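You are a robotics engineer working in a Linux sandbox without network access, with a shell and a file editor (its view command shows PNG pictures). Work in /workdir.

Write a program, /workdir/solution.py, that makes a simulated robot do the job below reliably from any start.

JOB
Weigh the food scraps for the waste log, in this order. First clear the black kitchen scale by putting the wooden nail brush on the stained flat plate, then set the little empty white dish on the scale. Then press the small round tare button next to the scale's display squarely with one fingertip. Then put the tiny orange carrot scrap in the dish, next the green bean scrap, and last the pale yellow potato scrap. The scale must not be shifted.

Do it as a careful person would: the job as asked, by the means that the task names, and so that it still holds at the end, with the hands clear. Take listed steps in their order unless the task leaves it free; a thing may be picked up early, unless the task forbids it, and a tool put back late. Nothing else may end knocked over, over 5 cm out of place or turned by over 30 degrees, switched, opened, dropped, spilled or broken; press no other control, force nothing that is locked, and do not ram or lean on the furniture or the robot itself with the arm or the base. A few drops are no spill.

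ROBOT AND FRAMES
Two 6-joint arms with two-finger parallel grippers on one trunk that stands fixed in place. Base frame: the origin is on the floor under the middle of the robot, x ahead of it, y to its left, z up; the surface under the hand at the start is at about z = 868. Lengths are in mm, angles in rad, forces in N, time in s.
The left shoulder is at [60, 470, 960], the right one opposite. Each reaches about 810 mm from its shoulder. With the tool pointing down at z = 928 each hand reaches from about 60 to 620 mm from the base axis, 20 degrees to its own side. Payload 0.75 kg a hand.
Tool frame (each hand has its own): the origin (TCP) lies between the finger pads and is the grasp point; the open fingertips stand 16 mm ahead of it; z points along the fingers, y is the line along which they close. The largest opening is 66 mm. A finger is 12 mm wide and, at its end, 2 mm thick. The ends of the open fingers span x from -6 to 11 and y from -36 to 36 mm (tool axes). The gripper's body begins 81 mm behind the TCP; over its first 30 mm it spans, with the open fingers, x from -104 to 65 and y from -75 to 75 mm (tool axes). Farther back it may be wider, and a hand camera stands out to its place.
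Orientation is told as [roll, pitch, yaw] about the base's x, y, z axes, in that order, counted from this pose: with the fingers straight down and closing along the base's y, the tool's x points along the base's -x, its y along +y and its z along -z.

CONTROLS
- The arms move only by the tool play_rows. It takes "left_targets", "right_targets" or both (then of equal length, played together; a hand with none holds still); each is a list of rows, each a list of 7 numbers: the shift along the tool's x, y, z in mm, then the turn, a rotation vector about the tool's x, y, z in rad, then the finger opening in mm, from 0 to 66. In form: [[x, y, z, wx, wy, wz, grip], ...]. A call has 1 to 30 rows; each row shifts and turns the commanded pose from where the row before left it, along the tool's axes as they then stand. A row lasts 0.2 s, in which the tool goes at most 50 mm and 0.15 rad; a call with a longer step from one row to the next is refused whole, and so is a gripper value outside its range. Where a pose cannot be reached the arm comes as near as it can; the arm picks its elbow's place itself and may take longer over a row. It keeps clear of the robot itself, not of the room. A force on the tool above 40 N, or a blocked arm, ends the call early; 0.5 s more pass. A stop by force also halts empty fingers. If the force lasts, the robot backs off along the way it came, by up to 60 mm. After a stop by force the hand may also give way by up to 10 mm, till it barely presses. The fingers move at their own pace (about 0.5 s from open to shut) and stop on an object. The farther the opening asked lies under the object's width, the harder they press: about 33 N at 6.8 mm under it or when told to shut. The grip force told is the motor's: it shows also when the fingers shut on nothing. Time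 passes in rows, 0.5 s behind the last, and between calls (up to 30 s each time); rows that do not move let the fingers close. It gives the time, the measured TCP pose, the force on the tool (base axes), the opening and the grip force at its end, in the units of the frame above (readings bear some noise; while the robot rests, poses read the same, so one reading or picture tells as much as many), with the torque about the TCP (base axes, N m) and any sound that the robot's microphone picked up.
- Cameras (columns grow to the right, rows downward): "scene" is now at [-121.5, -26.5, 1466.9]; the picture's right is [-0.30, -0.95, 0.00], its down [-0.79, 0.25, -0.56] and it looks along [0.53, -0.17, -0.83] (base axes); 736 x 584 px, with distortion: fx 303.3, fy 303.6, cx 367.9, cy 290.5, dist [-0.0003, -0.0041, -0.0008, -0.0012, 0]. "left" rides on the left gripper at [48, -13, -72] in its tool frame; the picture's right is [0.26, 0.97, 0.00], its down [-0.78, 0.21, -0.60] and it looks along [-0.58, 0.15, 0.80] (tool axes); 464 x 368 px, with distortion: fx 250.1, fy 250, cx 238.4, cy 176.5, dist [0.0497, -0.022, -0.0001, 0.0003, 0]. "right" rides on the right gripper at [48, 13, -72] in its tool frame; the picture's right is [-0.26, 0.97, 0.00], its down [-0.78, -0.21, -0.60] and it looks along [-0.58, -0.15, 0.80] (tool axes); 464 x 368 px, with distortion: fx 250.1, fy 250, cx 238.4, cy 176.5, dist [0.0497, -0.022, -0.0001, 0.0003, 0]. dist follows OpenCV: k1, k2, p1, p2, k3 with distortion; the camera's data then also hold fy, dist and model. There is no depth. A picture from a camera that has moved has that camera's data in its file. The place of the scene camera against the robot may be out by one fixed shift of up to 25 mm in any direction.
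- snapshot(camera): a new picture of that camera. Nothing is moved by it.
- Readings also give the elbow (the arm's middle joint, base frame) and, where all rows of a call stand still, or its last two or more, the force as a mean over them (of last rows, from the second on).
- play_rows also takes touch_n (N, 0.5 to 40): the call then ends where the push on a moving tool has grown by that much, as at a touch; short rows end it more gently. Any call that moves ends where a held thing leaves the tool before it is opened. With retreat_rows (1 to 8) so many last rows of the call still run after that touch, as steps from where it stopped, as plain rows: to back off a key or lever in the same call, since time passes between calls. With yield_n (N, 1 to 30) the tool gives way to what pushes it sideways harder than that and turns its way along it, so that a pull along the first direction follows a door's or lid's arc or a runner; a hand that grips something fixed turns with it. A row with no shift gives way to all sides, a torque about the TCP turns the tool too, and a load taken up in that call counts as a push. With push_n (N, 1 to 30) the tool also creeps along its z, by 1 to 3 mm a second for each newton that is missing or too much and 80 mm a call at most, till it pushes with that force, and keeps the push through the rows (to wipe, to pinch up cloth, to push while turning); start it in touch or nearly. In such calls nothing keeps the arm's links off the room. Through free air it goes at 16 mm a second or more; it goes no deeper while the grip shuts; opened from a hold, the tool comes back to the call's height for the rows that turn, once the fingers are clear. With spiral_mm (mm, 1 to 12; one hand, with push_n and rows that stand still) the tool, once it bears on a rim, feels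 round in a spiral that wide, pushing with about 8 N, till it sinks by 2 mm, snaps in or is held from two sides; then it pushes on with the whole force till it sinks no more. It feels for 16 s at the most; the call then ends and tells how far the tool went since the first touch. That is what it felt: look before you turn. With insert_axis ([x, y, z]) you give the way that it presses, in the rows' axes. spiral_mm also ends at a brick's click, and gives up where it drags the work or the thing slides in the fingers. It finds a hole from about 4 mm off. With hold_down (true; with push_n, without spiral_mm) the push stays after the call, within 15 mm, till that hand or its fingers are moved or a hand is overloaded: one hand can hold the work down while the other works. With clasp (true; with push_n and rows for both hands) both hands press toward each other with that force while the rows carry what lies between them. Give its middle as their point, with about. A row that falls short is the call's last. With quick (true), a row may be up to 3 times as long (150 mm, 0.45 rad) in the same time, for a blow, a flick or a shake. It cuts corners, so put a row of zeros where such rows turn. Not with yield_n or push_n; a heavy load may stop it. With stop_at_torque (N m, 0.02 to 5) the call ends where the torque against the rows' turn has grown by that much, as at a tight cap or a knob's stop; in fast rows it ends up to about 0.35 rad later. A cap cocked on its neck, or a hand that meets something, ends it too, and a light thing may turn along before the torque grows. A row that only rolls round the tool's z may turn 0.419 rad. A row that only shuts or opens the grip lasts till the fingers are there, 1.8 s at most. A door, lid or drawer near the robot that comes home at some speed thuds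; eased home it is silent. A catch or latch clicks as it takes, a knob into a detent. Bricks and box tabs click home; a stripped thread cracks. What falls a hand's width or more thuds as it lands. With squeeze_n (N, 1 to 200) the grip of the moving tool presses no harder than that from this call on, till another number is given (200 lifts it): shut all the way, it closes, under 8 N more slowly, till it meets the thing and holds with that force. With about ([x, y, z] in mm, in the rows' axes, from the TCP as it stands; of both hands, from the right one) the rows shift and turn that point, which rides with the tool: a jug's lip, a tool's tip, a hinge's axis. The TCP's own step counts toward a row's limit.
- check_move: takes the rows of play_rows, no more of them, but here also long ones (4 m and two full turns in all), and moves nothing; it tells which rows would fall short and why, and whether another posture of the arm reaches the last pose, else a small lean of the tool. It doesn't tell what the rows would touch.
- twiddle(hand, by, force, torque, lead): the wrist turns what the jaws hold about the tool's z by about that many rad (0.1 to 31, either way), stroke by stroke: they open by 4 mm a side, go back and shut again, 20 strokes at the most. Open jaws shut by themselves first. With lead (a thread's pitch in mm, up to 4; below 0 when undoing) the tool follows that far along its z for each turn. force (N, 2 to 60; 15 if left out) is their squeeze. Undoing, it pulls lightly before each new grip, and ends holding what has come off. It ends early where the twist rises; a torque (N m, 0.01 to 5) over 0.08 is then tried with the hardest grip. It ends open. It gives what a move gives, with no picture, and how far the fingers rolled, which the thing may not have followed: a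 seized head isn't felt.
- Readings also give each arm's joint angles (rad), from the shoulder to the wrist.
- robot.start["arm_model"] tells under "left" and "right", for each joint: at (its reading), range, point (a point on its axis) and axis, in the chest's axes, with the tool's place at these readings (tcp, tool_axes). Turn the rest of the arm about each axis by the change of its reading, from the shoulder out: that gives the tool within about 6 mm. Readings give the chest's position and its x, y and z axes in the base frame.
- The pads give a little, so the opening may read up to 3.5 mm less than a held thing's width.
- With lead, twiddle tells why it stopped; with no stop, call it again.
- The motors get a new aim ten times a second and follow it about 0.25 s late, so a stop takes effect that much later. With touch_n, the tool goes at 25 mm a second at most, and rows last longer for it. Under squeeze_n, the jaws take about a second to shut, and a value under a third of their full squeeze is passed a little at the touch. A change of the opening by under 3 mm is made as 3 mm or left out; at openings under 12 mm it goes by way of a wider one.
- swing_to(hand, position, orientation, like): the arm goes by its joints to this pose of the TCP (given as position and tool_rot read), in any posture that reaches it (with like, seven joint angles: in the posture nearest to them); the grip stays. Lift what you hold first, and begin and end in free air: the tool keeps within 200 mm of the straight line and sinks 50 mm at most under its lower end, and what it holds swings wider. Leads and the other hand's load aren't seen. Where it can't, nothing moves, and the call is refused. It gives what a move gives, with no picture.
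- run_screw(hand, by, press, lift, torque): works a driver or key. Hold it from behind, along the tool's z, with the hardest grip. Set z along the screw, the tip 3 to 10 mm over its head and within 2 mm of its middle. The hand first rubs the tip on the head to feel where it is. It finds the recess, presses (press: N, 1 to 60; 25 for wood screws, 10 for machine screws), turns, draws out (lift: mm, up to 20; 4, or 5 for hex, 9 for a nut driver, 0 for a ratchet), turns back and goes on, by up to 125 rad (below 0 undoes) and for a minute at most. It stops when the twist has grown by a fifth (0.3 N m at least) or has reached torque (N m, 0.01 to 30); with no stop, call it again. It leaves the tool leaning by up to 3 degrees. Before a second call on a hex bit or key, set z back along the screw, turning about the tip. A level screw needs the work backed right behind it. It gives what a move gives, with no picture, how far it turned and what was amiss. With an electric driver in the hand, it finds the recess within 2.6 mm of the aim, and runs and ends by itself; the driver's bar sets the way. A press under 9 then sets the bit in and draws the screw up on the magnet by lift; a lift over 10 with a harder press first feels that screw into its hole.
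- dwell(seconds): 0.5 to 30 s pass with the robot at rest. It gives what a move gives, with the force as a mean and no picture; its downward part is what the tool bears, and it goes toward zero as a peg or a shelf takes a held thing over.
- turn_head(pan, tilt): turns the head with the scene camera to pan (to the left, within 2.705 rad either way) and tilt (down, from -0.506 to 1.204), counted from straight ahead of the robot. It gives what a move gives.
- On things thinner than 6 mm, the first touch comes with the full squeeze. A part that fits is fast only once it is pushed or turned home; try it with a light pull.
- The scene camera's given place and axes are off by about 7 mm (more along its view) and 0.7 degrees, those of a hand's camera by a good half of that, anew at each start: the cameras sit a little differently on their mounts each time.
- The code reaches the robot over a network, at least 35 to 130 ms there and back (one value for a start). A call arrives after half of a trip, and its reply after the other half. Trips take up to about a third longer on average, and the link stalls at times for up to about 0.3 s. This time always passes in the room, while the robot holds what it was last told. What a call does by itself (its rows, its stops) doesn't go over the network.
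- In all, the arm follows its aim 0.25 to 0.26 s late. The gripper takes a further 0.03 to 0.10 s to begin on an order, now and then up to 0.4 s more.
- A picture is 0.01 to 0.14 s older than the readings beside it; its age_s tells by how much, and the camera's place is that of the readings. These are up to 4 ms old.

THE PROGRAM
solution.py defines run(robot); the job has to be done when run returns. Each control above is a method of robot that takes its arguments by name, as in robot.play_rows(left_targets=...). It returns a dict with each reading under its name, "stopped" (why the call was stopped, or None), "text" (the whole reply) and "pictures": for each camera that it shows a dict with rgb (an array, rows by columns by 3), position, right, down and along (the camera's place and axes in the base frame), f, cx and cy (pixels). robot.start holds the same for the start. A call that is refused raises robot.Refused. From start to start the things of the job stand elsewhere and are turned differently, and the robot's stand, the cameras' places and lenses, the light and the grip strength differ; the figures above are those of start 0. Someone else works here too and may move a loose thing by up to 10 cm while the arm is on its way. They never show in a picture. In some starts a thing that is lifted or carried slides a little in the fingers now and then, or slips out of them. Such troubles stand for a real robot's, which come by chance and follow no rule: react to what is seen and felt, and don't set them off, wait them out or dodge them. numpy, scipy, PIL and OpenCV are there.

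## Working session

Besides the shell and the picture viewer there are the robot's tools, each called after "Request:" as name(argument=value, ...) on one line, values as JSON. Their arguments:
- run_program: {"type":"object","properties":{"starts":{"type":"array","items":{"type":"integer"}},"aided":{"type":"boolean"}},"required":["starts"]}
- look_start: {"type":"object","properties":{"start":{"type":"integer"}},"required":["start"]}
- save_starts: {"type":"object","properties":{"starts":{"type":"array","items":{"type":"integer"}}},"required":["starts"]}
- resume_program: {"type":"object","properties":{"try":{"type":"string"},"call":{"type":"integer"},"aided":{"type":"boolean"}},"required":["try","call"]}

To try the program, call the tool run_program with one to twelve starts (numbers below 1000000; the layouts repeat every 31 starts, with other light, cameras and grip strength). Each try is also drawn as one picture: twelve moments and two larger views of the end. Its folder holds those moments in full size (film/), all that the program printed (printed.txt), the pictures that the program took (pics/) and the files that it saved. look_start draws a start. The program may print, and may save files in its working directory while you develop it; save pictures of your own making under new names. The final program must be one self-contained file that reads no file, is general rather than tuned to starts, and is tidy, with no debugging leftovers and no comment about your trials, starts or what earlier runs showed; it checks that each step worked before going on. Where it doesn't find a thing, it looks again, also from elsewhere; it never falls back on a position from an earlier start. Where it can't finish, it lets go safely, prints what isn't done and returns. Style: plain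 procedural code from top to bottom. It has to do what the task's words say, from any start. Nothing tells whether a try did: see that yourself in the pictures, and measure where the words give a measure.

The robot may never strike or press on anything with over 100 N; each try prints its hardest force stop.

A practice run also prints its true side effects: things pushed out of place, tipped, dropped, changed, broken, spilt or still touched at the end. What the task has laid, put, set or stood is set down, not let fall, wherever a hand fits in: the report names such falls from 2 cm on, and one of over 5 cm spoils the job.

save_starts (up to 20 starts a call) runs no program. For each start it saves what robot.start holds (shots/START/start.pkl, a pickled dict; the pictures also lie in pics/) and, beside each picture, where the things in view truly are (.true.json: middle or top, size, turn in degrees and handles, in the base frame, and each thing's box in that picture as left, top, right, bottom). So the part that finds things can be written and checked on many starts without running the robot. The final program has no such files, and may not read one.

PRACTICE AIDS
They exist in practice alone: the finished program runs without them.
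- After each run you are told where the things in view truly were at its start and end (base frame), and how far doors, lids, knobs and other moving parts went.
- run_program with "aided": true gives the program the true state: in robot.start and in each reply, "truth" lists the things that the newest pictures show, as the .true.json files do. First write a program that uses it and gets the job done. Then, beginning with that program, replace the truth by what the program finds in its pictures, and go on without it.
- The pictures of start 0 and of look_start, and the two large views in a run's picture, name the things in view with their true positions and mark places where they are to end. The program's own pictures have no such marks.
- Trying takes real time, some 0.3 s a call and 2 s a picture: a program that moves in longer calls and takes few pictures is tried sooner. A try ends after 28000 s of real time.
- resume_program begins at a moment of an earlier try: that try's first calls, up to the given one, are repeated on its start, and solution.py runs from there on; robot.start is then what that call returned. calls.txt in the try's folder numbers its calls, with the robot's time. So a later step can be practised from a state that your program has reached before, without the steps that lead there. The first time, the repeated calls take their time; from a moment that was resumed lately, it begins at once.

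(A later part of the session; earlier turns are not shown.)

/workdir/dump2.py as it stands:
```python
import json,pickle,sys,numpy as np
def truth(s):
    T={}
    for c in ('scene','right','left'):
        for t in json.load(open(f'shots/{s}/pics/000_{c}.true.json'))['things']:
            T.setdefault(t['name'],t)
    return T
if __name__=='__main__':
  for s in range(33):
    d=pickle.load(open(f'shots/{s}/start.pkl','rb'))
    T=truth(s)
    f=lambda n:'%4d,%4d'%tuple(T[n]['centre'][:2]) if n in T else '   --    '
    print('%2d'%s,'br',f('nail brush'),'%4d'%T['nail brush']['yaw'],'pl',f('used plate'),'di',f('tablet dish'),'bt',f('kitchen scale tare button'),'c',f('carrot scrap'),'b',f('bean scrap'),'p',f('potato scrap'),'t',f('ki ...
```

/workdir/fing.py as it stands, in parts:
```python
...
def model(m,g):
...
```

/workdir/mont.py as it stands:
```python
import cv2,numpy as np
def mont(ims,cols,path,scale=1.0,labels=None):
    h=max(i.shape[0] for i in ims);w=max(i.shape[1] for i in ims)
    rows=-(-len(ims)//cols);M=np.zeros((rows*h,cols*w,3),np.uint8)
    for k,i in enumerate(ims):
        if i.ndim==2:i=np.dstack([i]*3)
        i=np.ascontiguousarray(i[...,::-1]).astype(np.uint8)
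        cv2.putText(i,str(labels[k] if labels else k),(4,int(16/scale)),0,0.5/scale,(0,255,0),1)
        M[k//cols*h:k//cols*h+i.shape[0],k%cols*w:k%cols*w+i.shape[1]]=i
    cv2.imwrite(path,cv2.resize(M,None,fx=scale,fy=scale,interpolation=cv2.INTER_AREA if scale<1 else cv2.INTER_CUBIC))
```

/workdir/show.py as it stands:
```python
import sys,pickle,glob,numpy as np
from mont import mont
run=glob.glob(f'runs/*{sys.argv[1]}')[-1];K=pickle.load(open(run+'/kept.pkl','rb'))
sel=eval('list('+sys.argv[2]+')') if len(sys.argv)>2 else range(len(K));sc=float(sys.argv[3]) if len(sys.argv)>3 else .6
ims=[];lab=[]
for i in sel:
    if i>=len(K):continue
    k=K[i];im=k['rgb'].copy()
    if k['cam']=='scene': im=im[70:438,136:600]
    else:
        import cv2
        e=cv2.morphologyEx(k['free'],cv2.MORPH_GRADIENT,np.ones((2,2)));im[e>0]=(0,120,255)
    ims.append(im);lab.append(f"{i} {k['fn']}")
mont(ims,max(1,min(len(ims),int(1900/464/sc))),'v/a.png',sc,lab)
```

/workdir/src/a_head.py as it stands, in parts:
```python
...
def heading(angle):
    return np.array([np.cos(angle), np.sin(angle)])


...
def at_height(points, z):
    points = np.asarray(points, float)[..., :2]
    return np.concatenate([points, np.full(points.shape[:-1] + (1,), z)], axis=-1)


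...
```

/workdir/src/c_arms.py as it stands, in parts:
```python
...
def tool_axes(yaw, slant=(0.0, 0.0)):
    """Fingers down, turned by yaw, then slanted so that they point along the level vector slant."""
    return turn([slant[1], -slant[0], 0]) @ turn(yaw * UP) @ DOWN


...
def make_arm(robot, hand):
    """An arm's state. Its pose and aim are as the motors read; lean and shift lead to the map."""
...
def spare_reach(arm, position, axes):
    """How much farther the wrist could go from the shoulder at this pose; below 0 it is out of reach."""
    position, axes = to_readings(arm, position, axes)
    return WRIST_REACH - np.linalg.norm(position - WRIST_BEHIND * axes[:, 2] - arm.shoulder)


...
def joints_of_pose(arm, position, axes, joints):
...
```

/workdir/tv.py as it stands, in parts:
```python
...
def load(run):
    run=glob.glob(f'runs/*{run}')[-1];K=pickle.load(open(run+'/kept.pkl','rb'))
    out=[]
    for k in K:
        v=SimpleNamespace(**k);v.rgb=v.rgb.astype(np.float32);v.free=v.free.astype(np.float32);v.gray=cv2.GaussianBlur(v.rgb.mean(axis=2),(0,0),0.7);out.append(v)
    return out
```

```bash
cd /workdir && wc -l src/*.py && cat > fd.py <<'E'
import pickle,glob,sys,numpy as np
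np.set_printoptions(precision=1,suppress=True,linewidth=250)
for run in sys.argv[1:]:
  for d in sorted(glob.glob(f'runs/{run}')):
    try: R=pickle.load(open(d+'/rec.pkl','rb'))
    except Exception as e: continue
    seq=[];prev=None
    for r in R+[dict(fn=['x'])]:
        if r['fn'][0]=='feel_down':
            if not seq: seq.append(prev)
            seq.append(r)
        elif seq:
            z=np.array([s['pose'][0][2] for s in seq]);t=np.array([s['pose'][0][2]-s['aim'][0][2] for s in seq]);f=np.array([s['force'][2] for s in seq])
            xy=seq[-1]['pose'][0][:2]-seq[0]['pose'][0][:2]
            print(d[5:],seq[-1]['fn'][1],'z0 %.1f'%z[0],'dxy',xy);print('   dz',-np.diff(z));print('   tr',t);print('   f ',f.round(0))
            seq=[]
        prev=r
E
python3 fd.py '009*' '010*'
```

```text
  106 src/a_head.py
  337 src/b_vision.py
  244 src/c_arms.py
  377 src/d_job.py
  224 src/e_rest.py
   45 src/z_debug.py
 1333 total
009_start26 put_brush z0 908.0 dxy [ 1.7 -1.3]
   dz [ 1.4  2.3  1.   1.8  2.1  0.7 -0.1]
   tr [2.3 2.9 2.6 3.6 3.8 3.7 5.  7.1]
   f  [ 3.  4.  5.  6.  6.  6. 10. 12.]
009_start26 put_dish z0 929.2 dxy [ 2.4 -1.7]
   dz [1.  0.6 0.3 0.3]
   tr [-0.3  0.2  1.1  2.3  3.5]
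   f  [-2.  2.  3.  5.  6.]
009_start26 press_button z0 913.4 dxy [ 1.7 -2.4]
   dz [-0.3 -0.1 -0.2  0.3 -0.2]
   tr [-11.   -9.2  -7.6  -5.9  -4.7  -3. ]
   f  [-7. -5. -0.  0.  1.  2.]
009_start26 press_button z0 914.3 dxy [ 1.7 -3. ]
   dz [-0.2 -0.2  0.1 -0.   0.3]
   tr [-10.   -8.3  -6.6  -5.2  -3.7  -2.5]
   f  [-6. -2. -1.  0.  2.  2.]
009_start26 press_button z0 913.5 dxy [ 0.4 -1. ]
   dz [-0.1 -0.   1.8 -0.   0.9  0.5  1.   0.9  0.1  1.1  0.1  0.6  0.6  0.1 -0.1]
   tr [-11.7 -10.1  -8.6  -8.9  -7.4  -6.8  -5.8  -5.3  -4.7  -3.3  -2.9  -1.5  -0.6   0.3   1.7   3.3]
   f  [-4. -1. -0. -0.  0.  2.  1.  2.  1.  3.  3.  4.  5.  5. 12. 12.]
009_start26 take_scrap z0 893.3 dxy [ 1.4 -2.1]
   dz [-0.2 -0.2 -0.   0.1  0.7]
   tr [-12.5 -10.8  -9.1  -7.6  -6.2  -5.4]
   f  [-5. -2. -1.  2.  2.  3.]
009_start26 take_scrap z0 901.4 dxy [ 1.9 -1.7]
   dz [ 2.6  0.2  0.7  0.6  1.7  1.5  1.2  1.9  1.7  1.6  0.9  0.1 -0. ]
   tr [2.8 1.7 3.  3.8 4.7 4.5 4.5 4.8 4.4 4.2 4.1 4.7 6.1 7.6]
   f  [ 2.  1.  3.  5.  5.  6.  6.  6.  6.  6.  4.  8. 13. 14.]
009_start26 put_scrap z0 918.2 dxy [ 0.4 -0.2]
   dz [ 2.1  1.5  2.3  0.8 -0. ]
   tr [4.2 4.1 4.6 4.3 5.5 7.5]
   f  [ 6.  6.  6.  7. 14. 16.]
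009_start5 put_brush z0 909.8 dxy [ 1.6 -1.2]
   dz [ 0.4  2.2  1.3  1.2  0.2 -0. ]
   tr [3.2 4.8 4.6 5.3 6.1 7.9 9.9]
   f  [4. 6. 6. 6. 5. 9. 8.]
009_start5 put_dish z0 923.6 dxy [ 0.8 -0.4]
   dz [1.1 1.8 1.4 1.3 1.5 0.2 1.4 0.3 0.2]
   tr [5.3 5.7 5.4 5.5 5.7 5.7 7.  7.1 8.3 9.6]
   f  [6. 6. 6. 4. 5. 7. 6. 7. 7. 6.]
009_start5 press_button z0 907.5 dxy [0.3 1. ]
   dz [1.8 0.9 2.4 1.  0.5 0.8 0.9 0.1 0.1]
   tr [ 7.1  6.8  7.4  6.5  7.   8.   8.7  9.3 10.7 12.1]
   f  [ 6.  6.  7.  6.  6.  7.  8.  9. 13. 17.]
009_start5 take_scrap z0 887.3 dxy [ 0.  -0.6]
   dz [ 1.6  1.6  1.1  0.9 -0.   0.1]
   tr [ 7.1  7.   6.9  7.3  7.9  9.4 10.8]
   f  [ 6.  6.  6.  7.  8. 11. 16.]
009_start5 take_scrap z0 889.7 dxy [2.2 2.6]
   dz [-0.   0.6  1.8  0.1  1.4  0.8  1.5  1.1  0.1 -0. ]
   tr [2.2 3.7 4.6 4.3 5.7 5.8 6.5 6.5 6.9 8.3 9.8]
   f  [-1.  1.  3.  3.  4.  5.  6.  6.  6. 11. 14.]
009_start5 put_scrap z0 916.8 dxy [1.5 1.1]
   dz [ 1.7  2.2  1.  -0.   0.1]
   tr [ 7.5  7.8  7.6  8.6 10.6 12.5]
   f  [ 5.  6.  6.  7.  8. 12.]
009_start7 put_brush z0 908.0 dxy [2.5 1.8]
   dz [ 0.6  0.8  0.2 -0.  -0.1]
   tr [ 3.9  5.3  6.5  8.3 10.3 12.4]
   f  [ 4.  5.  6.  8.  8. 11.]
009_start7 put_dish z0 928.1 dxy [ 1.  -0.2]
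   dz [1.7 1.9 1.8 0.8 1.7 2.2 0.3 0.2]
   tr [2.7 2.5 2.1 1.8 2.5 2.3 1.6 2.8 4.1]
   f  [6. 5. 5. 6. 6. 6. 5. 6. 6.]
009_start7 press_button z0 918.3 dxy [0.6 1.1]
   dz [-0.   0.1  1.4  0.5  0.2  1.2  1.   0.5  0.2  1.   1.5  1.9  1.7  1.   1.8  0.8  1.4  0.8  0.2  0.1]
   tr [-4.8 -3.3 -1.9 -1.8 -0.8  0.5  0.8  1.3  2.3  3.6  4.1  4.1  3.7  3.5  4.   3.7  4.4  4.5  5.2  6.5  7.9]
   f  [-3. -1.  1.  1.  2.  3.  3.  4.  4.  6.  7.  8.  6.  6.  6.  7.  8.  9.  9. 16. 19.]
009_start7 take_scrap z0 894.8 dxy [-0.1 -0.1]
   dz [0.1 1.8 1.4 1.8 1.7 1.5 0.5 1.5 0.1 0.1]
   tr [3.1 4.5 4.2 4.3 4.  3.8 3.8 4.8 4.8 6.2 7.6]
   f  [ 3.  3.  6.  6.  6.  6.  6.  6.  7. 10. 14.]
009_start7 take_scrap z0 892.6 dxy [1.5 0.3]
   dz [ 0.6  0.5  0.6 -0.   0.5  0.5  1.   1.3  0.4  0.1]
   tr [-8.8 -7.9 -6.9 -6.  -4.5 -3.5 -2.5 -2.  -1.8 -0.7  0.7]
   f  [-2. -2. -1. -1.  0.  1.  1.  1.  1.  3.  3.]
009_start7 take_scrap z0 899.2 dxy [1.  0.3]
   dz [1.2 0.5 1.6 1.3 1.6 1.3 1.1 2.3 1.6 0.6 1.3 0.5 0.2 0.1]
   tr [4.  4.3 5.3 5.2 5.4 5.3 5.5 5.9 5.1 5.  5.9 6.1 7.1 8.4 9.8]
   f  [ 2.  5.  4.  4.  6.  5.  6.  6.  6.  7.  6.  6.  8. 14. 19.]
009_start7 put_scrap z0 916.6 dxy [0.3 0.3]
   dz [1.8 2.6 2.2 1.4 0.1 0.1]
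   tr [5.7 5.9 5.3 5.1 5.7 7.6 9.5]
   f  [ 6.  5.  6.  5.  7. 10. 13.]
009_start8 put_brush z0 909.0 dxy [ 0.8 -0.2]
   dz [ 3.1  2.   1.3  0.6 -0. ]
   tr [3.6 2.5 2.5 3.2 4.6 6.6]
   f  [3. 2. 4. 6. 6. 3.]
009_start8 put_dish z0 925.8 dxy [ 2.1 -1.7]
   dz [1.3 1.1 1.2 1.5 1.8 1.7 0.5 0.4 0.5 0.8 1.2 0.4 1.2 0.1 0.1]
   tr [ 3.6  3.8  4.2  4.5  4.5  4.2  4.   5.   6.1  7.1  7.8  8.1  9.2  9.5 10.9 12.3]
   f  [ 3.  6.  4.  5.  6.  6.  4.  6.  6.  6.  8.  8.  9. 10. 10. 11.]
009_start8 press_button z0 910.2 dxy [0.2 1.2]
   dz [1.2 0.9 2.2 0.9 1.  1.2 0.2 0.1]
   tr [ 6.2  6.5  7.1  6.4  7.   7.5  7.8  9.1 10.5]
   f  [ 5.  7.  7.  6.  6.  8.  8. 11. 12.]
009_start8 take_scrap z0 890.4 dxy [1.4 0.1]
   dz [-0.1  0.6  0.2  0.1  1.6  0.3  0.6  0.4  0.7  0.4  1.1  0.3 -0. ]
   tr [-11.   -9.4  -8.5  -7.2  -5.8  -5.9  -4.7  -3.8  -2.7  -1.9  -0.8  -0.4   0.8   2.3]
   f  [-4. -3. -1.  0.  1.  1.  2.  2.  3.  2.  3.  4.  8. 10.]
009_start8 put_scrap z0 917.9 dxy [0.2 0.5]
   dz [2.4 3.3 1.  0.1 0.1]
   tr [ 6.9  6.5  5.2  6.2  8.1 10. ]
   f  [ 6.  6.  6.  9. 11. 10.]
010_start3 run z0 911.5 dxy [ 1.3 -1.7]
   dz [ 2.   1.1  1.5  1.6  1.3  1.6  0.9  0.1 -0.   0.1]
   tr [ 6.7  6.2  6.6  6.6  6.5  6.7  6.6  7.2  8.6 10.1 11.5]
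   f  [10.  9.  8.  9.  9.  9.  9. 10. 14. 17. 18.]
010_start3 run z0 912.3 dxy [ 0.8 -1.2]
   dz [ 0.9  1.4  1.2  1.5  1.9  1.9  1.2  2.3 -0.   0.1  0.1]
   tr [ 7.5  8.1  8.2  8.5  8.5  8.1  7.7  8.   7.2  8.7 10.1 11.5]
   f  [ 9. 10. 10. 10.  9.  9. 10.  9. 10. 14. 15. 16.]
010_start3 run z0 915.5 dxy [ 1.  -2.2]
   dz [ 1.9  1.4  1.4  1.8  1.   2.   2.2  1.3  1.3  1.2  2.  -0.2  0.2 -0. ]
   tr [ 9.6  9.2  9.3  9.4  9.1  9.6  9.1  8.4  8.6  8.8  9.1  8.6 10.3 11.6 13.1]
   f  [10. 12. 12. 12. 11. 11. 10. 11. 10. 11. 10. 14. 16. 20. 21.]
010_start3 run z0 910.8 dxy [ 2.4 -2. ]
   dz [1.2 1.8 1.4 1.4 1.6 0.9 1.1 0.6 0.1 0.4 0.1]
   tr [ 5.5  5.8  5.5  5.6  5.7  5.6  6.2  6.6  7.5  8.9 10.  11.4]
   f  [ 8.  8.  7.  6.  8.  7.  9.  9. 12. 12. 16. 18.]
010_start3 run z0 912.4 dxy [ 3.  -3.1]
   dz [ 0.8  1.   1.2  1.4  1.4  1.6  1.3  1.6  1.   2.1  0.8 -0.   0.2 -0. ]
   tr [ 6.6  7.3  7.8  8.1  8.2  8.3  8.2  8.4  8.3  8.8  8.2  8.9 10.4 11.7 13.2]
   f  [12. 10. 11. 12. 12. 11. 11. 11. 12. 10. 11. 14. 16. 17. 20.]
010_start3 run z0 914.9 dxy [ 3.5 -3. ]
   dz [ 0.5  0.6  1.1  1.2  2.   1.5  1.7  1.   1.4  1.7  2.   0.7  2.   1.2  1.2  1.4  0.1  0.5 -0.3]
   tr [ 9.2 10.2 11.1 11.5 11.8 11.3 11.3 11.1 11.6 11.7 11.5 11.  11.8 11.3 11.6 11.9 12.  13.4 14.4 16.2]
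   f  [ 8. 13. 14. 14. 16. 15. 16. 16. 16. 16. 16. 15. 16. 16. 16. 16. 18. 22. 23. 25.]
010_start3 run z0 910.8 dxy [ 2.3 -1.9]
   dz [1.8 1.4 1.6 1.7 1.7 1.6 1.4 1.1 0.6 0.2 0.4 0.3]
   tr [4.2 3.9 4.  3.9 3.7 3.5 3.4 3.5 3.9 4.8 6.1 7.2 8.4]
   f  [ 8.  7.  8.  8.  8.  8.  8.  8.  7.  9. 11. 14. 15.]
010_start3 run z0 909.4 dxy [ 4.6 -3.9]
   dz [ 0.8  1.2  1.8  1.4  1.4  1.3  0.4  0.5  0.8  1.3  0.8  1.4  0.1 -0.1  0.4]
   tr [ 3.2  3.9  4.2  3.9  4.   4.1  4.3  5.4  6.4  7.1  7.3  8.   8.1  9.5 11.1 12.2]
   f  [ 4.  7.  9.  8.  8.  8. 10.  8. 10. 11. 12. 12. 12. 16. 17. 21.]
010_start3 run z0 909.7 dxy [ 4. -5.]
   dz [ 0.9  1.5  1.6  1.7  1.   0.5  0.5  1.   0.2  0.6  0.7  1.3  0.6  1.2  2.3  0.7  0.2 -0. ]
   tr [ 3.4  4.   4.   3.9  3.7  4.2  5.2  6.2  6.7  8.   8.9  9.7  9.9 10.8 11.1 10.3 11.1 12.4 13.9]
   f  [ 9.  6.  8.  8.  9.  9. 10. 10. 12. 13. 13. 13. 15. 15. 16. 16. 17. 20. 21.]
010_start3 run z0 910.9 dxy [ 2.7 -0.6]
   dz [ 1.6  2.   1.8  1.4  1.3  1.1  2.3  0.5  2.   1.3  1.3  1.3  0.3  1.4 -0.2 -0.6]
   tr [3.3 3.2 2.7 2.4 2.5 2.7 3.1 2.3 3.3 2.8 3.  3.2 3.4 4.6 4.7 6.4 8.5]
   f  [ 9.  9.  9.  9.  9.  8.  9.  8.  9.  8.  8. 10.  9. 11. 10. 11. 14.]
010_start3 run z0 909.9 dxy [ 2.6 -1.8]
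   dz [0.8 1.6 1.6 2.  0.9 1.8 1.4 1.7 1.8 1.6 1.6 0.9 0.6 0.2 0.4 0.3]
   tr [1.4 2.1 2.  1.9 1.4 2.  1.7 1.8 1.6 1.3 1.2 1.1 1.7 2.6 3.9 5.  6.2]
   f  [ 8.  9.  9.  9.  9.  9.  9.  8. 10.  9.  9.  9. 11. 12. 14. 15. 16.]
010_start3 run z0 908.8 dxy [ 2.5 -1.3]
   dz [ 1.2  1.8  1.7  1.7  0.5  2.   1.6  2.   2.   1.5  0.6  0.2 -0.2  0.5  0.1]
   tr [1.2 1.5 1.2 1.  0.8 1.8 1.3 1.2 0.7 0.2 0.2 1.1 2.4 4.1 5.1 6.5]
   f  [ 8.  9.  8.  9.  9.  9.  9.  8.  8. 10.  9. 11. 12. 14. 15. 14.]
010_start5 run z0 910.5 dxy [ 4.8 -2.7]
   dz [1.  1.3 1.6 1.4 2.  1.5 0.1 0.1 2.  0.9 1.9 0.8 0.7 0.3 0.3 0.3 0.6 0.2 0.5 0.4]
   tr [ 5.1  5.6  5.8  5.7  5.8  5.3  5.3  6.7  8.1  7.6  8.2  7.8  8.5  9.3 10.5 11.7 12.9 13.8 15.1 16.1 17.2]
   f  [ 9.  8.  9.  8.  9.  8.  9. 12. 13. 13. 13. 13. 14. 16. 17. 19. 20. 22. 23. 24. 27.]
010_start5 run z0 911.1 dxy [ 0.8 -0.4]
   dz [0.6 1.6 1.9 1.8 1.6 0.6 1.7 1.7 0.5 0.1 0.2]
   tr [ 6.2  7.1  7.   6.6  6.3  6.2  7.1  6.9  6.7  7.7  9.1 10.4]
   f  [ 8.  9. 10.  9. 10.  9.  9. 10.  9. 13. 16. 16.]
010_start5 run z0 912.9 dxy [ 1.7 -1.1]
   dz [ 1.4  1.1  1.9  1.5  1.8  1.5  1.3  1.1  1.7  1.6  1.  -0.2  0.2  0.1]
   tr [ 7.6  7.7  8.1  7.7  7.7  7.4  7.4  7.6  8.   7.8  7.7  8.2  9.9 11.2 12.6]
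   f  [10.  9. 10. 10. 10.  9. 10.  9.  8. 10.  9. 11. 14. 16. 20.]
010_start5 run z0 909.1 dxy [ 3.2 -1.8]
   dz [ 0.7  1.6  0.6  0.5  1.5  2.1  1.   1.5  0.2 -0.1  0.3]
   tr [ 4.3  5.1  5.   5.9  6.9  6.9  6.3  6.8  6.8  8.1  9.7 10.9]
   f  [ 6.  7.  7.  8.  8.  9.  8. 10. 10. 13. 14. 17.]
010_start5 run z0 912.0 dxy [ 1.8 -0.8]
   dz [1.1 2.  1.9 1.2 1.5 1.5 1.1 2.5 1.2 0.6 0.2 0.1]
   tr [ 7.4  7.8  7.3  6.9  7.2  7.2  7.2  7.6  6.6  6.9  7.8  9.1 10.5]
   f  [10. 11. 10. 11. 10. 11.  9.  9. 10. 10. 12. 15. 18.]
010_start5 run z0 913.0 dxy [ 2.5 -0.7]
   dz [ 0.5  1.5  1.2  1.6  1.9  1.3  1.9  0.9  2.   1.3  2.   1.   2.2  0.8  0.1 -0.2]
   tr [ 8.1  9.1  9.1  9.4  9.3  8.9  9.1  8.7  9.3  8.8  9.   8.5  9.   8.3  9.  10.4 12.1]
   f  [10. 12. 12. 12. 12. 11. 12. 11. 11. 13. 12. 12. 12. 12. 13. 16. 19.]
010_start5 run z0 908.9 dxy [ 3.5 -1.8]
   dz [1.6 1.3 1.4 1.  1.5 1.8 1.6 0.9 0.4 0.4 0.3 0.6 0.3 0.3 0.7 1.  3.8 3.2]
   tr [ 4.2  4.1  4.3  4.4  4.9  4.9  4.6  4.5  5.1  6.2  7.3  8.5  9.4 10.6 11.8 12.6 13.1 10.8  9.1]
   f  [ 8.  8.  8.  8.  9.  8.  8.  7.  9. 11. 13. 14. 16. 18. 21. 18. 21. 18. 14.]
010_start5 run z0 908.9 dxy [ 3.9 -2.1]
   dz [ 1.9  0.8  1.7  1.7  0.8  1.4  0.6  1.1  1.   0.9  1.3  0.3 -0.2  0.2]
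   tr [ 3.7  3.3  4.   3.8  3.6  4.3  4.4  5.3  5.7  6.2  6.8  7.   8.2  9.9 11.2]
   f  [ 7.  7.  9.  7.  8.  8.  8.  8. 10. 10. 10. 12. 14. 16. 18.]
010_start5 run z0 907.9 dxy [ 4.8 -1.8]
   dz [ 1.6  1.   0.9  1.1  0.7  0.8  1.4  1.   1.1  0.7  2.   1.2  1.7  0.5 -0.  -0. ]
   tr [ 3.6  3.5  4.   4.6  5.   5.8  6.5  6.6  7.1  7.5  8.3  7.8  8.1  7.9  8.9 10.4 11.9]
   f  [ 7.  8.  8.  9.  9. 10. 10. 12. 12. 12. 12. 13. 12. 13. 14. 18. 19.]
010_start5 run z0 907.3 dxy [ 2.9 -2. ]
   dz [0.7 1.8 1.5 1.5 0.9 1.9 1.3 2.  0.8 1.3 1.1 0.9 0.6 0.3 0.6 0.2 0.2 0.3]
   tr [ 2.4  3.2  2.9  2.9  2.9  3.5  3.1  3.3  2.8  3.5  3.7  4.1  4.7  5.6  6.8  7.7  9.  10.3 11.5]
   f  [ 8.  8.  8.  7.  8.  7.  8.  6.  6.  6.  7.  7.  7.  7.  7.  9.  8.  9. 10.]
010_start5 run z0 908.9 dxy [0.9 0.7]
   dz [1.5 0.5 1.8 1.5 1.4 1.3 2.8 1.  1.9 1.6 0.9 1.8 1.9 1.5]
   tr [4.  4.  5.  4.7 4.7 4.8 5.  3.7 4.2 3.8 3.7 4.3 4.  3.6 3.6]
   f  [ 9.  9.  9.  9.  9.  9.  9.  8.  9.  9.  9.  9. 10.  9.  9.]
010_start5 run z0 906.1 dxy [ 4.  -1.3]
   dz [1.5 1.4 1.7 1.1 1.4 1.8 2.  1.1 0.3 1.1 0.3 0.5 1.  0.4 0.2 0.2]
   tr [1.6 1.6 1.7 1.5 1.9 2.  1.7 1.2 1.6 2.8 3.2 4.4 5.4 5.9 7.  8.3 9.6]
   f  [ 8.  7.  8.  7.  7.  8.  7.  7.  8.  5.  8. 11. 11. 13. 14. 14. 16.]
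010_start8 run z0 908.9 dxy [-0.2  0.3]
   dz [1.2 1.6 2.1 1.  1.2 1.  2.2 1.9 1.4 1.7 1.1 2.3 1.8 1.2]
   tr [5.6 5.9 5.8 5.2 5.7 6.  6.5 5.8 5.4 5.5 5.3 5.7 4.9 4.6 4.9]
   f  [6. 6. 6. 6. 6. 6. 7. 5. 6. 5. 6. 5. 7. 6. 7.]
010_start8 run z0 912.4 dxy [ 1.2 -1. ]
   dz [2.1 1.7 2.8 0.8 0.9 1.1 1.9 1.7 2.1 0.2 0.1 0.1]
   tr [ 9.9  9.3  9.1  7.8  8.5  9.1  9.5  9.1  8.9  8.3  9.6 11.  12.4]
   f  [ 8.  8.  8.  7.  8.  8.  8.  8.  8.  9. 10. 11. 15.]
010_start8 run z0 915.9 dxy [ 2.3 -3. ]
   dz [1.5 0.5 2.5 1.6 1.  1.4 1.4 0.5 1.3 1.5 1.3 1.3 1.4 1.  1.4 1.4 1.3 1.7 0.2]
   tr [13.5 13.5 14.5 13.5 13.4 13.9 14.  14.1 15.1 15.3 15.3 15.5 15.7 15.8 16.3 16.4 16.5 16.7 16.5 17.8]
   f  [12. 12. 14. 13. 13. 12. 14. 13. 13. 14. 13. 14. 14. 14. 14. 15. 15. 14. 15. 14.]
010_start8 run z0 904.4 dxy [ 1.9 -0.5]
   dz [ 0.4  0.5  0.9  0.5  1.1  1.4  0.8  0.6  0.1 -0. ]
   tr [ 1.8  2.9  3.9  4.5  5.5  5.9  6.   6.7  7.6  9.  10.5]
   f  [ 6.  5.  7.  7.  7.  7.  8.  8. 10. 11. 12.]
010_start8 run z0 909.5 dxy [ 2.1 -1.7]
   dz [0.4 0.6 0.9 1.5 2.1 2.6 1.3 0.9 1.9 0.3 0.5 0.1]
   tr [ 5.7  6.8  7.7  8.3  8.3  7.7  6.6  6.8  7.4  7.   8.2  9.2 10.6]
   f  [ 6.  8.  7.  8.  9.  9.  7.  8.  9.  9. 10. 10. 14.]
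010_start8 run z0 915.2 dxy [ 0.6 -1.5]
   dz [ 0.3  0.4  0.1 -0.   0.1  0.1  0.3  0.3  0.1  0.5  0.2  0.2]
   tr [-8.3 -7.1 -6.  -4.6 -3.1 -1.7 -0.3  0.9  2.1  3.5  4.5  5.8  7.1]
   f  [-0.  2.  1. -2.  3.  4.  4.  4.  6.  6.  7.  7.  8.]
010_start8 run z0 901.7 dxy [ 2.9 -1.9]
   dz [ 1.6  0.7  0.4  0.6  0.8  1.   1.2  0.5 -0.   0.2]
   tr [0.8 0.7 1.5 2.6 3.5 4.2 4.7 5.  6.  7.5 8.8]
   f  [ 4.  4.  5.  6.  6.  8.  7.  7.  9. 11. 12.]
010_start8 run z0 905.1 dxy [ 5.  -3.2]
   dz [0.4 0.6 0.7 0.3 0.6 0.6 0.3 0.9 1.9 1.6 1.2 1.5 1.9 1.  0.4 0.1 0.2]
   tr [ 3.4  4.5  5.4  6.2  7.4  8.3  9.2 10.4 11.  10.6 10.5 10.8 10.8 10.4 10.9 12.  13.4 14.7]
   f  [ 6.  7.  8.  8.  8.  9. 10. 10. 11. 11. 10. 12. 11. 12. 11. 11. 12. 14.]
010_start8 run z0 905.8 dxy [ 5.  -2.4]
   dz [0.2 0.3 0.5 0.5 0.5 0.3 0.2 0.8 0.4 2.5 1.8 0.4 1.9 1.2 2.9 1.3 0.4 0.2 0.2]
   tr [ 3.9  5.2  6.4  7.4  8.4  9.4 10.6 11.9 12.6 13.7 12.7 12.4 13.5 13.1 13.4 12.  12.2 13.3 14.6 15.9]
   f  [ 4.  8.  7.  9. 10. 10. 11. 10. 11. 13. 12. 12. 11. 11. 11. 11. 12. 13. 13. 14.]
010_start8 run z0 901.7 dxy [1.8 0.1]
   dz [ 2.4  1.5  2.   0.3  0.7  0.9  1.3  0.5 -0.2  0.3  0.4]
   tr [ 0.6 -0.3 -0.3 -0.8  0.4  1.2  1.8  2.   3.   4.7  5.9  7. ]
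   f  [5. 4. 5. 4. 4. 5. 5. 6. 6. 7. 8. 8.]
010_start8 run z0 902.5 dxy [ 0.7 -1.9]
   dz [1.9 2.  1.9 1.1 1.2 1.3 1.3 0.7 0.6 0.3 0.2 0.3]
   tr [1.6 1.2 0.7 0.3 0.7 1.  1.2 1.4 2.2 3.1 4.3 5.6 6.8]
   f  [ 4.  5.  5.  5.  5.  5.  4.  4.  6.  7.  6.  7. 10.]
010_start8 run z0 898.6 dxy [ 3.4 -2.2]
   dz [ 0.5  3.4  0.6  1.3  0.3  0.2  0.7  0.6  1.   0.3 -0.1  0.2]
   tr [-0.1  0.9 -1.  -0.1  0.1  1.3  2.6  3.4  4.3  4.8  6.   7.6  8.9]
   f  [ 5.  5.  4.  4.  4.  4.  5.  6.  7.  7.  8.  8. 10.]
```

```bash
cd /workdir && python3 show.py 009_start1 "range(4,8)" 1.0
```

```text
(no output)
```

View /workdir/v/a.png

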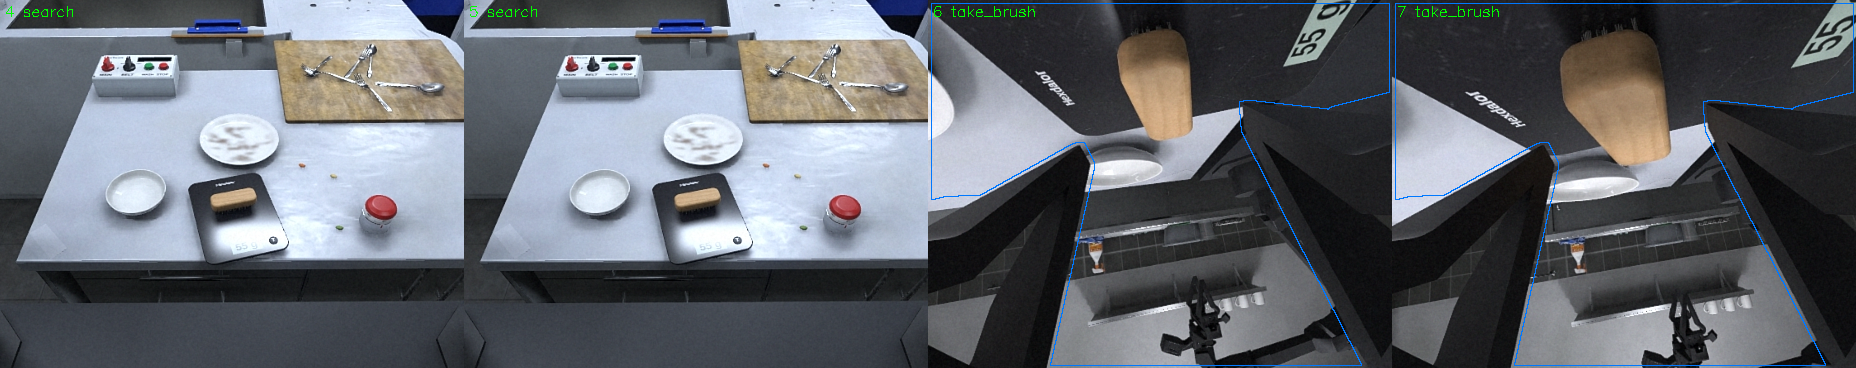

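```bash
cd /workdir && cat t_scene.py | head -60; grep -h "z fix" runs/00*/log.txt | cut -c1-80; cat > wb.py <<'E'
import pickle,numpy as np
from types import SimpleNamespace
exec(''.join(open(f).read() for f in ['src/a_head.py','src/b_vision.py','src/c_arms.py']))
np.set_printoptions(precision=0,suppress=True,linewidth=200)
st=pickle.load(open('shots/0/start.pkl','rb'))
arm=make_arm(SimpleNamespace(start=st),'left')
print(arm.model['range'], arm.shoulder)
for z in (885,910,950):
  print('z',z)
  for sl in (-20,0,20,31,40,45):
    out=[];q=arm.joints
    for r in range(150,760,50):
        pos=at_height(arm.shoulder[:2]+r*heading(-0.8),z);ax=tool_axes(-0.8,np.radians(sl)*heading(-0.8))
        if spare_reach(arm,pos,ax)<0: out.append(np.nan);continue
        q0=arm.joints.copy();q0[0]=-0.8
        q=joints_of_pose(arm,pos,ax,q0);out.append(np.degrees(q[4]))
    print(sl,np.array(out))
print(arm.joints)
E
python3 wb.py
```

```text
import sys,pickle,time
exec(open('src/a_head.py').read()+open('src/b_vision.py').read())
from dump2 import truth
np.set_printoptions(precision=0,suppress=True,linewidth=200)
for s in range(40):
    d=pickle.load(open(f'shots/{s}/start.pkl','rb'));T=truth(s);c=d['pictures']['scene']
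    v=make_view(c,*camera_pose(c));t0=time.time()
    sc=find_outline(v,SCALE,COUNTER_Z,WORK_MIDDLE,WORK_SPAN,np.radians(np.arange(-60,61,3)),height_doubt=20)
    if sc is None: print(s,'no scale');continue
    off=np.array(T['kitchen scale']['centre'][:2])-sc.place
    v=corrected(sc.view,[0,0,0],np.r_[off,0]);sc.place+=off
    o='%2d sc %.2f %.2f off %s rise %3.0f dyaw %4.1f'%(s,sc.share,sc.quality,off,sc.rise,np.degrees(sc.yaw)-90-T['kitchen scale']['yaw'])
    e=lambda n,p:str(p-T[n]['centre'][:2]) if n in T else '?'
    for n,sh in(('tablet dish',DISH),('used plate',PLATE)):
        f=find_outline(v,sh,COUNTER_Z,WORK_MIDDLE,WORK_SPAN)
        o+=' |%s '%n[-5:]+('None' if f is None else '%.2f %s'%(f.quality,e(n,f.place)))
    foot=lambda p: SCALE_TOP if (np.abs(spin(p-sc.place,-sc.yaw))<[110,85]).all() else COUNTER_Z
    b=find_brush(v,foot,WORK_MIDDLE,WORK_SPAN)
    o+=' |br '+('None' if b is None else '%.1f %s %.0f'%(b.miss,e('nail brush',b.place),np.degrees(wrap(b.yaw-np.radians(T['nail brush']['yaw']),np.pi))))
    t=find_timer(v);o+=' |t '+('None' if t is None else e('kitchen timer',t))
    for k in find_scraps(v,foot,WORK_MIDDLE,WORK_SPAN):
        n=k.kind+' scrap';ok=n in T and distance(k.place,T[n]['centre'])<15
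        o+=' %s%s%.0f/%.2f'%(k.kind[0],'' if ok else '!!'+str(k.place),k.hue,k.strength)
    print(o)
print(time.time()-t0)
0 #135 182s z fix -8.27 2.17 
0 #154 200s z fix 6.20 -6.10 
0 #173 217s z fix -0.41 0.10 
0 #216 269s z fix 0.32 -0.31 
0 #140 201s z fix -14.35 0.29 
0 #170 228s z fix 10.62 -14.06 
0 #182 239s z fix -7.61 -3.43 
0 #201 255s z fix 0.59 -11.04 
0 #232 296s z fix -0.56 -10.45 
0 #259 335s z fix -8.50 -11.01 
0 #269 344s z fix -10.14 -19.52 
0 #321 401s z fix 0.80 -29.66 
0 #385 484s z fix -9.88 -28.86 
0 #398 496s z fix -6.05 -38.74 
0 #454 556s z fix 7.52 -44.79 
0 #490 603s z fix -0.43 -37.27 
0 #141 203s z fix -5.15 6.27 
0 #165 225s z fix 0.33 1.12 
0 #209 277s z fix 0.75 1.45 
0 #192 250s z fix -8.71 -0.11 
0 #211 267s z fix 6.16 -8.82 
0 #135 197s z fix -4.34 6.34 
0 #151 212s z fix -0.30 2.00 
0 #159 215s z fix 3.31 -3.59 
0 #173 227s z fix -2.62 -0.29 
0 #213 274s z fix 3.02 -2.91 
0 #151 216s z fix -2.83 2.73 
[[-3.05433, 3.05433], [-1.81514, 1.22173], [0.0, 0.0], [0.03491, 3.10669], [-3.05433, 3.05433], [-1.8326, 2.19911], [-3.05433, 3.05433]] [ 60. 470. 960.]
z 885
-20 [ 70.  71.  73.  76.  80.  86.  93. 104.  nan  nan  nan  nan  nan]
0 [57. 54. 53. 54. 57. 61. 66. 72. 81. nan nan nan nan]
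20 [45. 35. 31. 30. 31. 33. 37. 42. 48. 56. nan nan nan]
31 [40. 24. 17. 15. 15. 17. 20. 24. 30. 36. 45. nan nan]
40 [38. 14.  4.  1.  1.  3.  6. 10. 15. 21. 29. 40. nan]
45 [39.  8. -4. -8. -8. -6. -2.  2.  7. 13. 20. 30. nan]
z 910
-20 [76. 76. 78. 80. 84. 90. 97. nan nan nan nan nan nan]
0 [64. 60. 59. 59. 61. 65. 70. 76. 85. nan nan nan nan]
20 [53. 43. 38. 36. 36. 38. 41. 46. 51. 59. nan nan nan]
31 [48. 33. 25. 22. 21. 22. 25. 29. 34. 40. 49. nan nan]
40 [45. 25. 14.  9.  8.  8. 11. 14. 19. 25. 32. 44. nan]
45 [45. 20.  6.  1. -1.  0.  3.  6. 11. 16. 23. 33. nan]
z 950
-20 [ 86.  85.  85.  88.  91.  96. 103.  nan  nan  nan  nan  nan  nan]
0 [74. 70. 68. 67. 69. 72. 76. 83. 93. nan nan nan nan]
20 [63. 54. 48. 45. 45. 46. 48. 52. 58. 66. nan nan nan]
31 [57. 44. 36. 32. 30. 31. 32. 36. 40. 46. 56. nan nan]
40 [53. 37. 26. 20. 18. 17. 19. 22. 26. 31. 38. nan nan]
45 [51. 32. 20. 13. 10. 10. 11. 14. 17. 23. 29. 39. nan]
[-0. -0.  2.  0.  2. -0.]
```

```bash
cd /workdir && python3 t_scene.py | sed 's/.*|t /t /' | cut -c1-150
```

```text
t [-0.  1.] c24/0.45 b80/0.27 p43/0.26
t [ 7. -0.] c21/0.41 p42/0.29 b84/0.27
t [ 7. -1.] c24/0.53 b80/0.34 p43/0.31
t [ 5. -1.] c25/0.57 b77/0.39 p45/0.35
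t [4. 0.] c23/0.47 p42/0.29 b81/0.26
t [ 5. -1.] c23/0.48 b80/0.31 p44/0.31
t [ 8. -1.] c21/0.44 p41/0.28 b83/0.23
t [ 4. -1.] c24/0.45 b83/0.27 p43/0.25
t [ 4. -0.] c22/0.55 b82/0.34 p43/0.32
t [ 6. -0.] c24/0.46 p43/0.32 b78/0.20
t [0. 2.] c23/0.44 b80/0.30
t [ 6. -1.] c21/0.45 p42/0.25 b83/0.24
t [ 3. -1.] c22/0.49 p43/0.33 b79/0.29 c!![717. -83.]33/0.24
t [ 7. -1.] c24/0.51 b79/0.36 p44/0.32
t [4. 0.] c23/0.51 b80/0.28
t [4. 1.] c24/0.53 b79/0.34 p43/0.29
t [ 7. -0.] c22/0.51 p42/0.32 b81/0.31 c!![ 658. -310.]32/0.19
t [ 4. -1.] c23/0.52 b81/0.37 p43/0.31
t [ 1. -1.] c22/0.41 b78/0.32 p43/0.27
t [3. 0.] c23/0.58 b81/0.38 p43/0.34 p!![ 677. -111.]34/0.18
t [ 7. -0.] c24/0.49 b80/0.34 p43/0.29
t [ 3. -0.] c23/0.57 b79/0.32 p42/0.31
t [3. 0.] c23/0.53 b80/0.34 p43/0.31
t [0. 2.] c!![ 371. -308.]23/0.42 b80/0.27 p44/0.25
t [ 7. -1.] c24/0.53 b80/0.33
t [6. 3.] c22/0.37 b85/0.26 p41/0.24
t [ 4. -1.] c22/0.46 p44/0.29 b79/0.29
t [0. 0.] c23/0.48 b81/0.29 p42/0.29
t [ 3. -0.] c23/0.51 b80/0.36 p44/0.36 p!![ 665. -342.]36/0.22 p!![ 720. -350.]36/0.20
t [7. 4.] c22/0.38 b83/0.23 p42/0.21
t [3. 1.] c21/0.48 p41/0.28 b84/0.26
t [ 4. -1.] c23/0.48 p44/0.28 b79/0.27
t [9. 2.] c21/0.31 b83/0.24
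t [3. 2.] c21/0.38 p44/0.25 b!![ 294. -291.]83/0.23
t [3. 0.] c23/0.51 b82/0.33 p43/0.32
t [ 6. -1.] c24/0.56 b79/0.36 p44/0.35
t [-0.  0.] c25/0.58 b79/0.39 p44/0.34 c!![ 717. -342.]34/0.23 p!![ 675. -190.]36/0.21 c!![ 660. -395.]34/0.19
t [ 6. -1.] c21/0.41 p42/0.26 b81/0.20
t [ 6. -2.] c24/0.51 b79/0.32 p43/0.27
t [2. 2.] c21/0.46 b79/0.31 p44/0.27
1.5384907722473145
```

```bash
cd /workdir && grep -h "scrap seen" runs/009*/log.txt runs/008*/log.txt | cut -c1-110 | head -40; grep -n "pic.*weigh_scrap\|pic.*put_scrap" runs/009_start7/log.txt runs/009_start5/log.txt runs/009_start8/log.txt runs/009_start26/log.txt | cut -c1-100
```

```text
0 #179 235s scrap seen 22 (e[ 0.9 -4.7] (17.46 11.28) 25.76 0.69 True) 
0 #185 243s scrap seen 10 (e[ 0.6 -5.1] (17.92 11.43) 24.85 0.68 True) 
0 #194 251s scrap seen 8 (e[-0.3 -1.4] (16.34 10.30) 24.56 0.66 True) 
0 #213 268s scrap seen 8 (e[ 0.4 -4. ] (17.76 11.17) 24.57 0.66 True) 
0 #126 188s scrap seen 22 (e[ 9.3 -9.5] (16.79 10.92) 25.53 0.68 True) 
0 #128 191s scrap seen 10 (e[  8.2 -11.4] (17.17 11.12) 24.99 0.68 True) 
0 #137 198s scrap seen 8 (e[  6.3 -10. ] (16.71 10.57) 24.49 0.66 True) 
0 #153 212s scrap seen 8 (e[ 7.1 -9.8] (16.68 10.63) 24.30 0.64 True) 
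0 #140 194s scrap seen 22 (e[0.6 0. ] (16.70 10.80) 26.04 0.68 True) 
0 #144 199s scrap seen 10 (e[-0.7 -0.8] (16.83 10.86) 24.97 0.67 True) 
0 #161 215s scrap seen 8 (e[ 0.  -1.7] (17.55 10.99) 24.43 0.63 True) 
0 #175 228s scrap seen 8 (e[-1.2 -1.3] (17.06 10.71) 24.41 0.63 True) 
0 #189 249s scrap seen 22 (e[ 1.6 -0.2] (16.56 10.85) 26.17 0.68 True) 
0 #194 255s scrap seen 10 (e[ 0.6 -1.1] (16.57 11.06) 25.11 0.68 True) 
0 #215 275s scrap seen 8 (e[ 1.4 -2.1] (17.12 11.44) 24.51 0.63 True) 
0 #127 189s scrap seen 22 (e[ 6.2 -4. ] (16.86 10.99) 24.78 0.67 True) 
0 #133 197s scrap seen 10 (e[ 5.7 -3.5] (17.12 10.69) 24.04 0.63 True) 
0 #153 217s scrap seen 8 (e[ 5.3 -5.1] (16.50 10.67) 24.29 0.60 True) 
0 #122 167s scrap seen 22 (e[ 4.6 -3.2] (16.88 10.88) 25.27 0.66 True) 
0 #127 174s scrap seen 10 (e[ 4.5 -3.5] (17.02 10.91) 24.59 0.65 True) 
0 #137 182s scrap seen 8 (e[ 1.4 -5.8] (15.63 9.89) 24.22 0.64 True) 
0 #156 200s scrap seen 8 (e[ 3.9 -4.2] (16.79 10.48) 24.15 0.64 True) 
0 #175 218s scrap seen 8 (e[ 3.7 -4.3] (16.69 10.55) 24.34 0.64 True) 
0 #201 253s scrap seen 22 (e[ 3.6 -2.9] (16.61 9.89) 80.37 0.46 True) 
0 #207 261s scrap seen 10 (e[ 3.5 -3.8] (16.87 9.88) 80.60 0.45 True) 
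0 #218 270s scrap seen 8 (e[ 3.7 -3.6] (17.35 9.88) 80.20 0.44 True) 
0 #124 182s scrap seen 22 (e[ 1.7 -4.5] (17.56 11.18) 25.87 0.69 True) 
0 #130 190s scrap seen 10 (e[ 1.6 -5. ] (17.91 11.33) 25.02 0.68 True) 
0 #142 202s scrap seen 8 (e[0.4 1. ] (15.38 9.74) 24.69 0.67 True) 
0 #172 228s scrap seen 8 (e[ 1.5 -3.4] (17.61 11.03) 24.65 0.64 True) 
0 #184 240s scrap seen 8 (e[0.6 0.4] (16.03 10.03) 24.62 0.66 True) 
0 #213 277s scrap seen 22 (e[ 1.6 -1.1] (16.25 10.38) 25.87 0.69 True) 
0 #217 282s scrap seen 10 (e[ 0.9 -0.8] (16.15 10.39) 25.35 0.69 True) 
0 #234 297s scrap seen 8 (e[0.3 0.7] (16.03 10.04) 24.55 0.65 True) 
0 #247 321s scrap seen 22 (e[ 2.  -1.2] (16.22 10.40) 25.86 0.69 True) 
0 #250 325s scrap seen 10 (e[ 0.8 -0.5] (16.11 10.29) 25.50 0.69 True) 
0 #261 335s scrap seen 8 (e[0.2 4.2] (14.58 9.17) 24.75 0.67 True) 
0 #271 344s scrap seen 8 (e[-0.2  8.9] (13.26 8.37) 25.14 0.68 True) 
0 #301 382s scrap seen 22 (e[1.5 3.2] (14.47 9.36) 25.86 0.68 True) 
0 #303 385s scrap seen 10 (e[0.1 6.7] (13.77 8.77) 25.75 0.69 True) 
runs/009_start7/log.txt:268:1 #181 237s pic 37 right weigh_scrap 
runs/009_start7/log.txt:324:1 #219 281s pic 44 right put_scrap 
runs/009_start7/log.txt:327:1 #221 284s pic 45 right put_scrap 
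runs/009_start7/log.txt:339:1 #230 292s pic 46 right put_scrap 
runs/009_start7/log.txt:343:1 #233 297s pic 47 right weigh_scrap 
runs/009_start5/log.txt:250:1 #157 218s pic 40 right put_scrap 
runs/009_start5/log.txt:253:1 #159 224s pic 41 right put_scrap 
runs/009_start5/log.txt:264:1 #167 231s pic 42 right put_scrap 
runs/009_start5/log.txt:268:1 #170 235s pic 43 right weigh_scrap 
runs/009_start8/log.txt:238:1 #157 223s pic 36 right put_scrap 
runs/009_start8/log.txt:241:1 #159 226s pic 37 right put_scrap 
runs/009_start8/log.txt:252:1 #167 234s pic 38 right put_scrap 
runs/009_start8/log.txt:256:1 #170 238s pic 39 right weigh_scrap 
runs/009_start26/log.txt:339:1 #217 274s pic 48 left put_scrap 
runs/009_start26/log.txt:343:1 #220 278s pic 49 left put_scrap 
runs/009_start26/log.txt:354:1 #228 286s pic 50 left put_scrap 
runs/009_start26/log.txt:358:1 #231 290s pic 51 left weigh_scrap 
```

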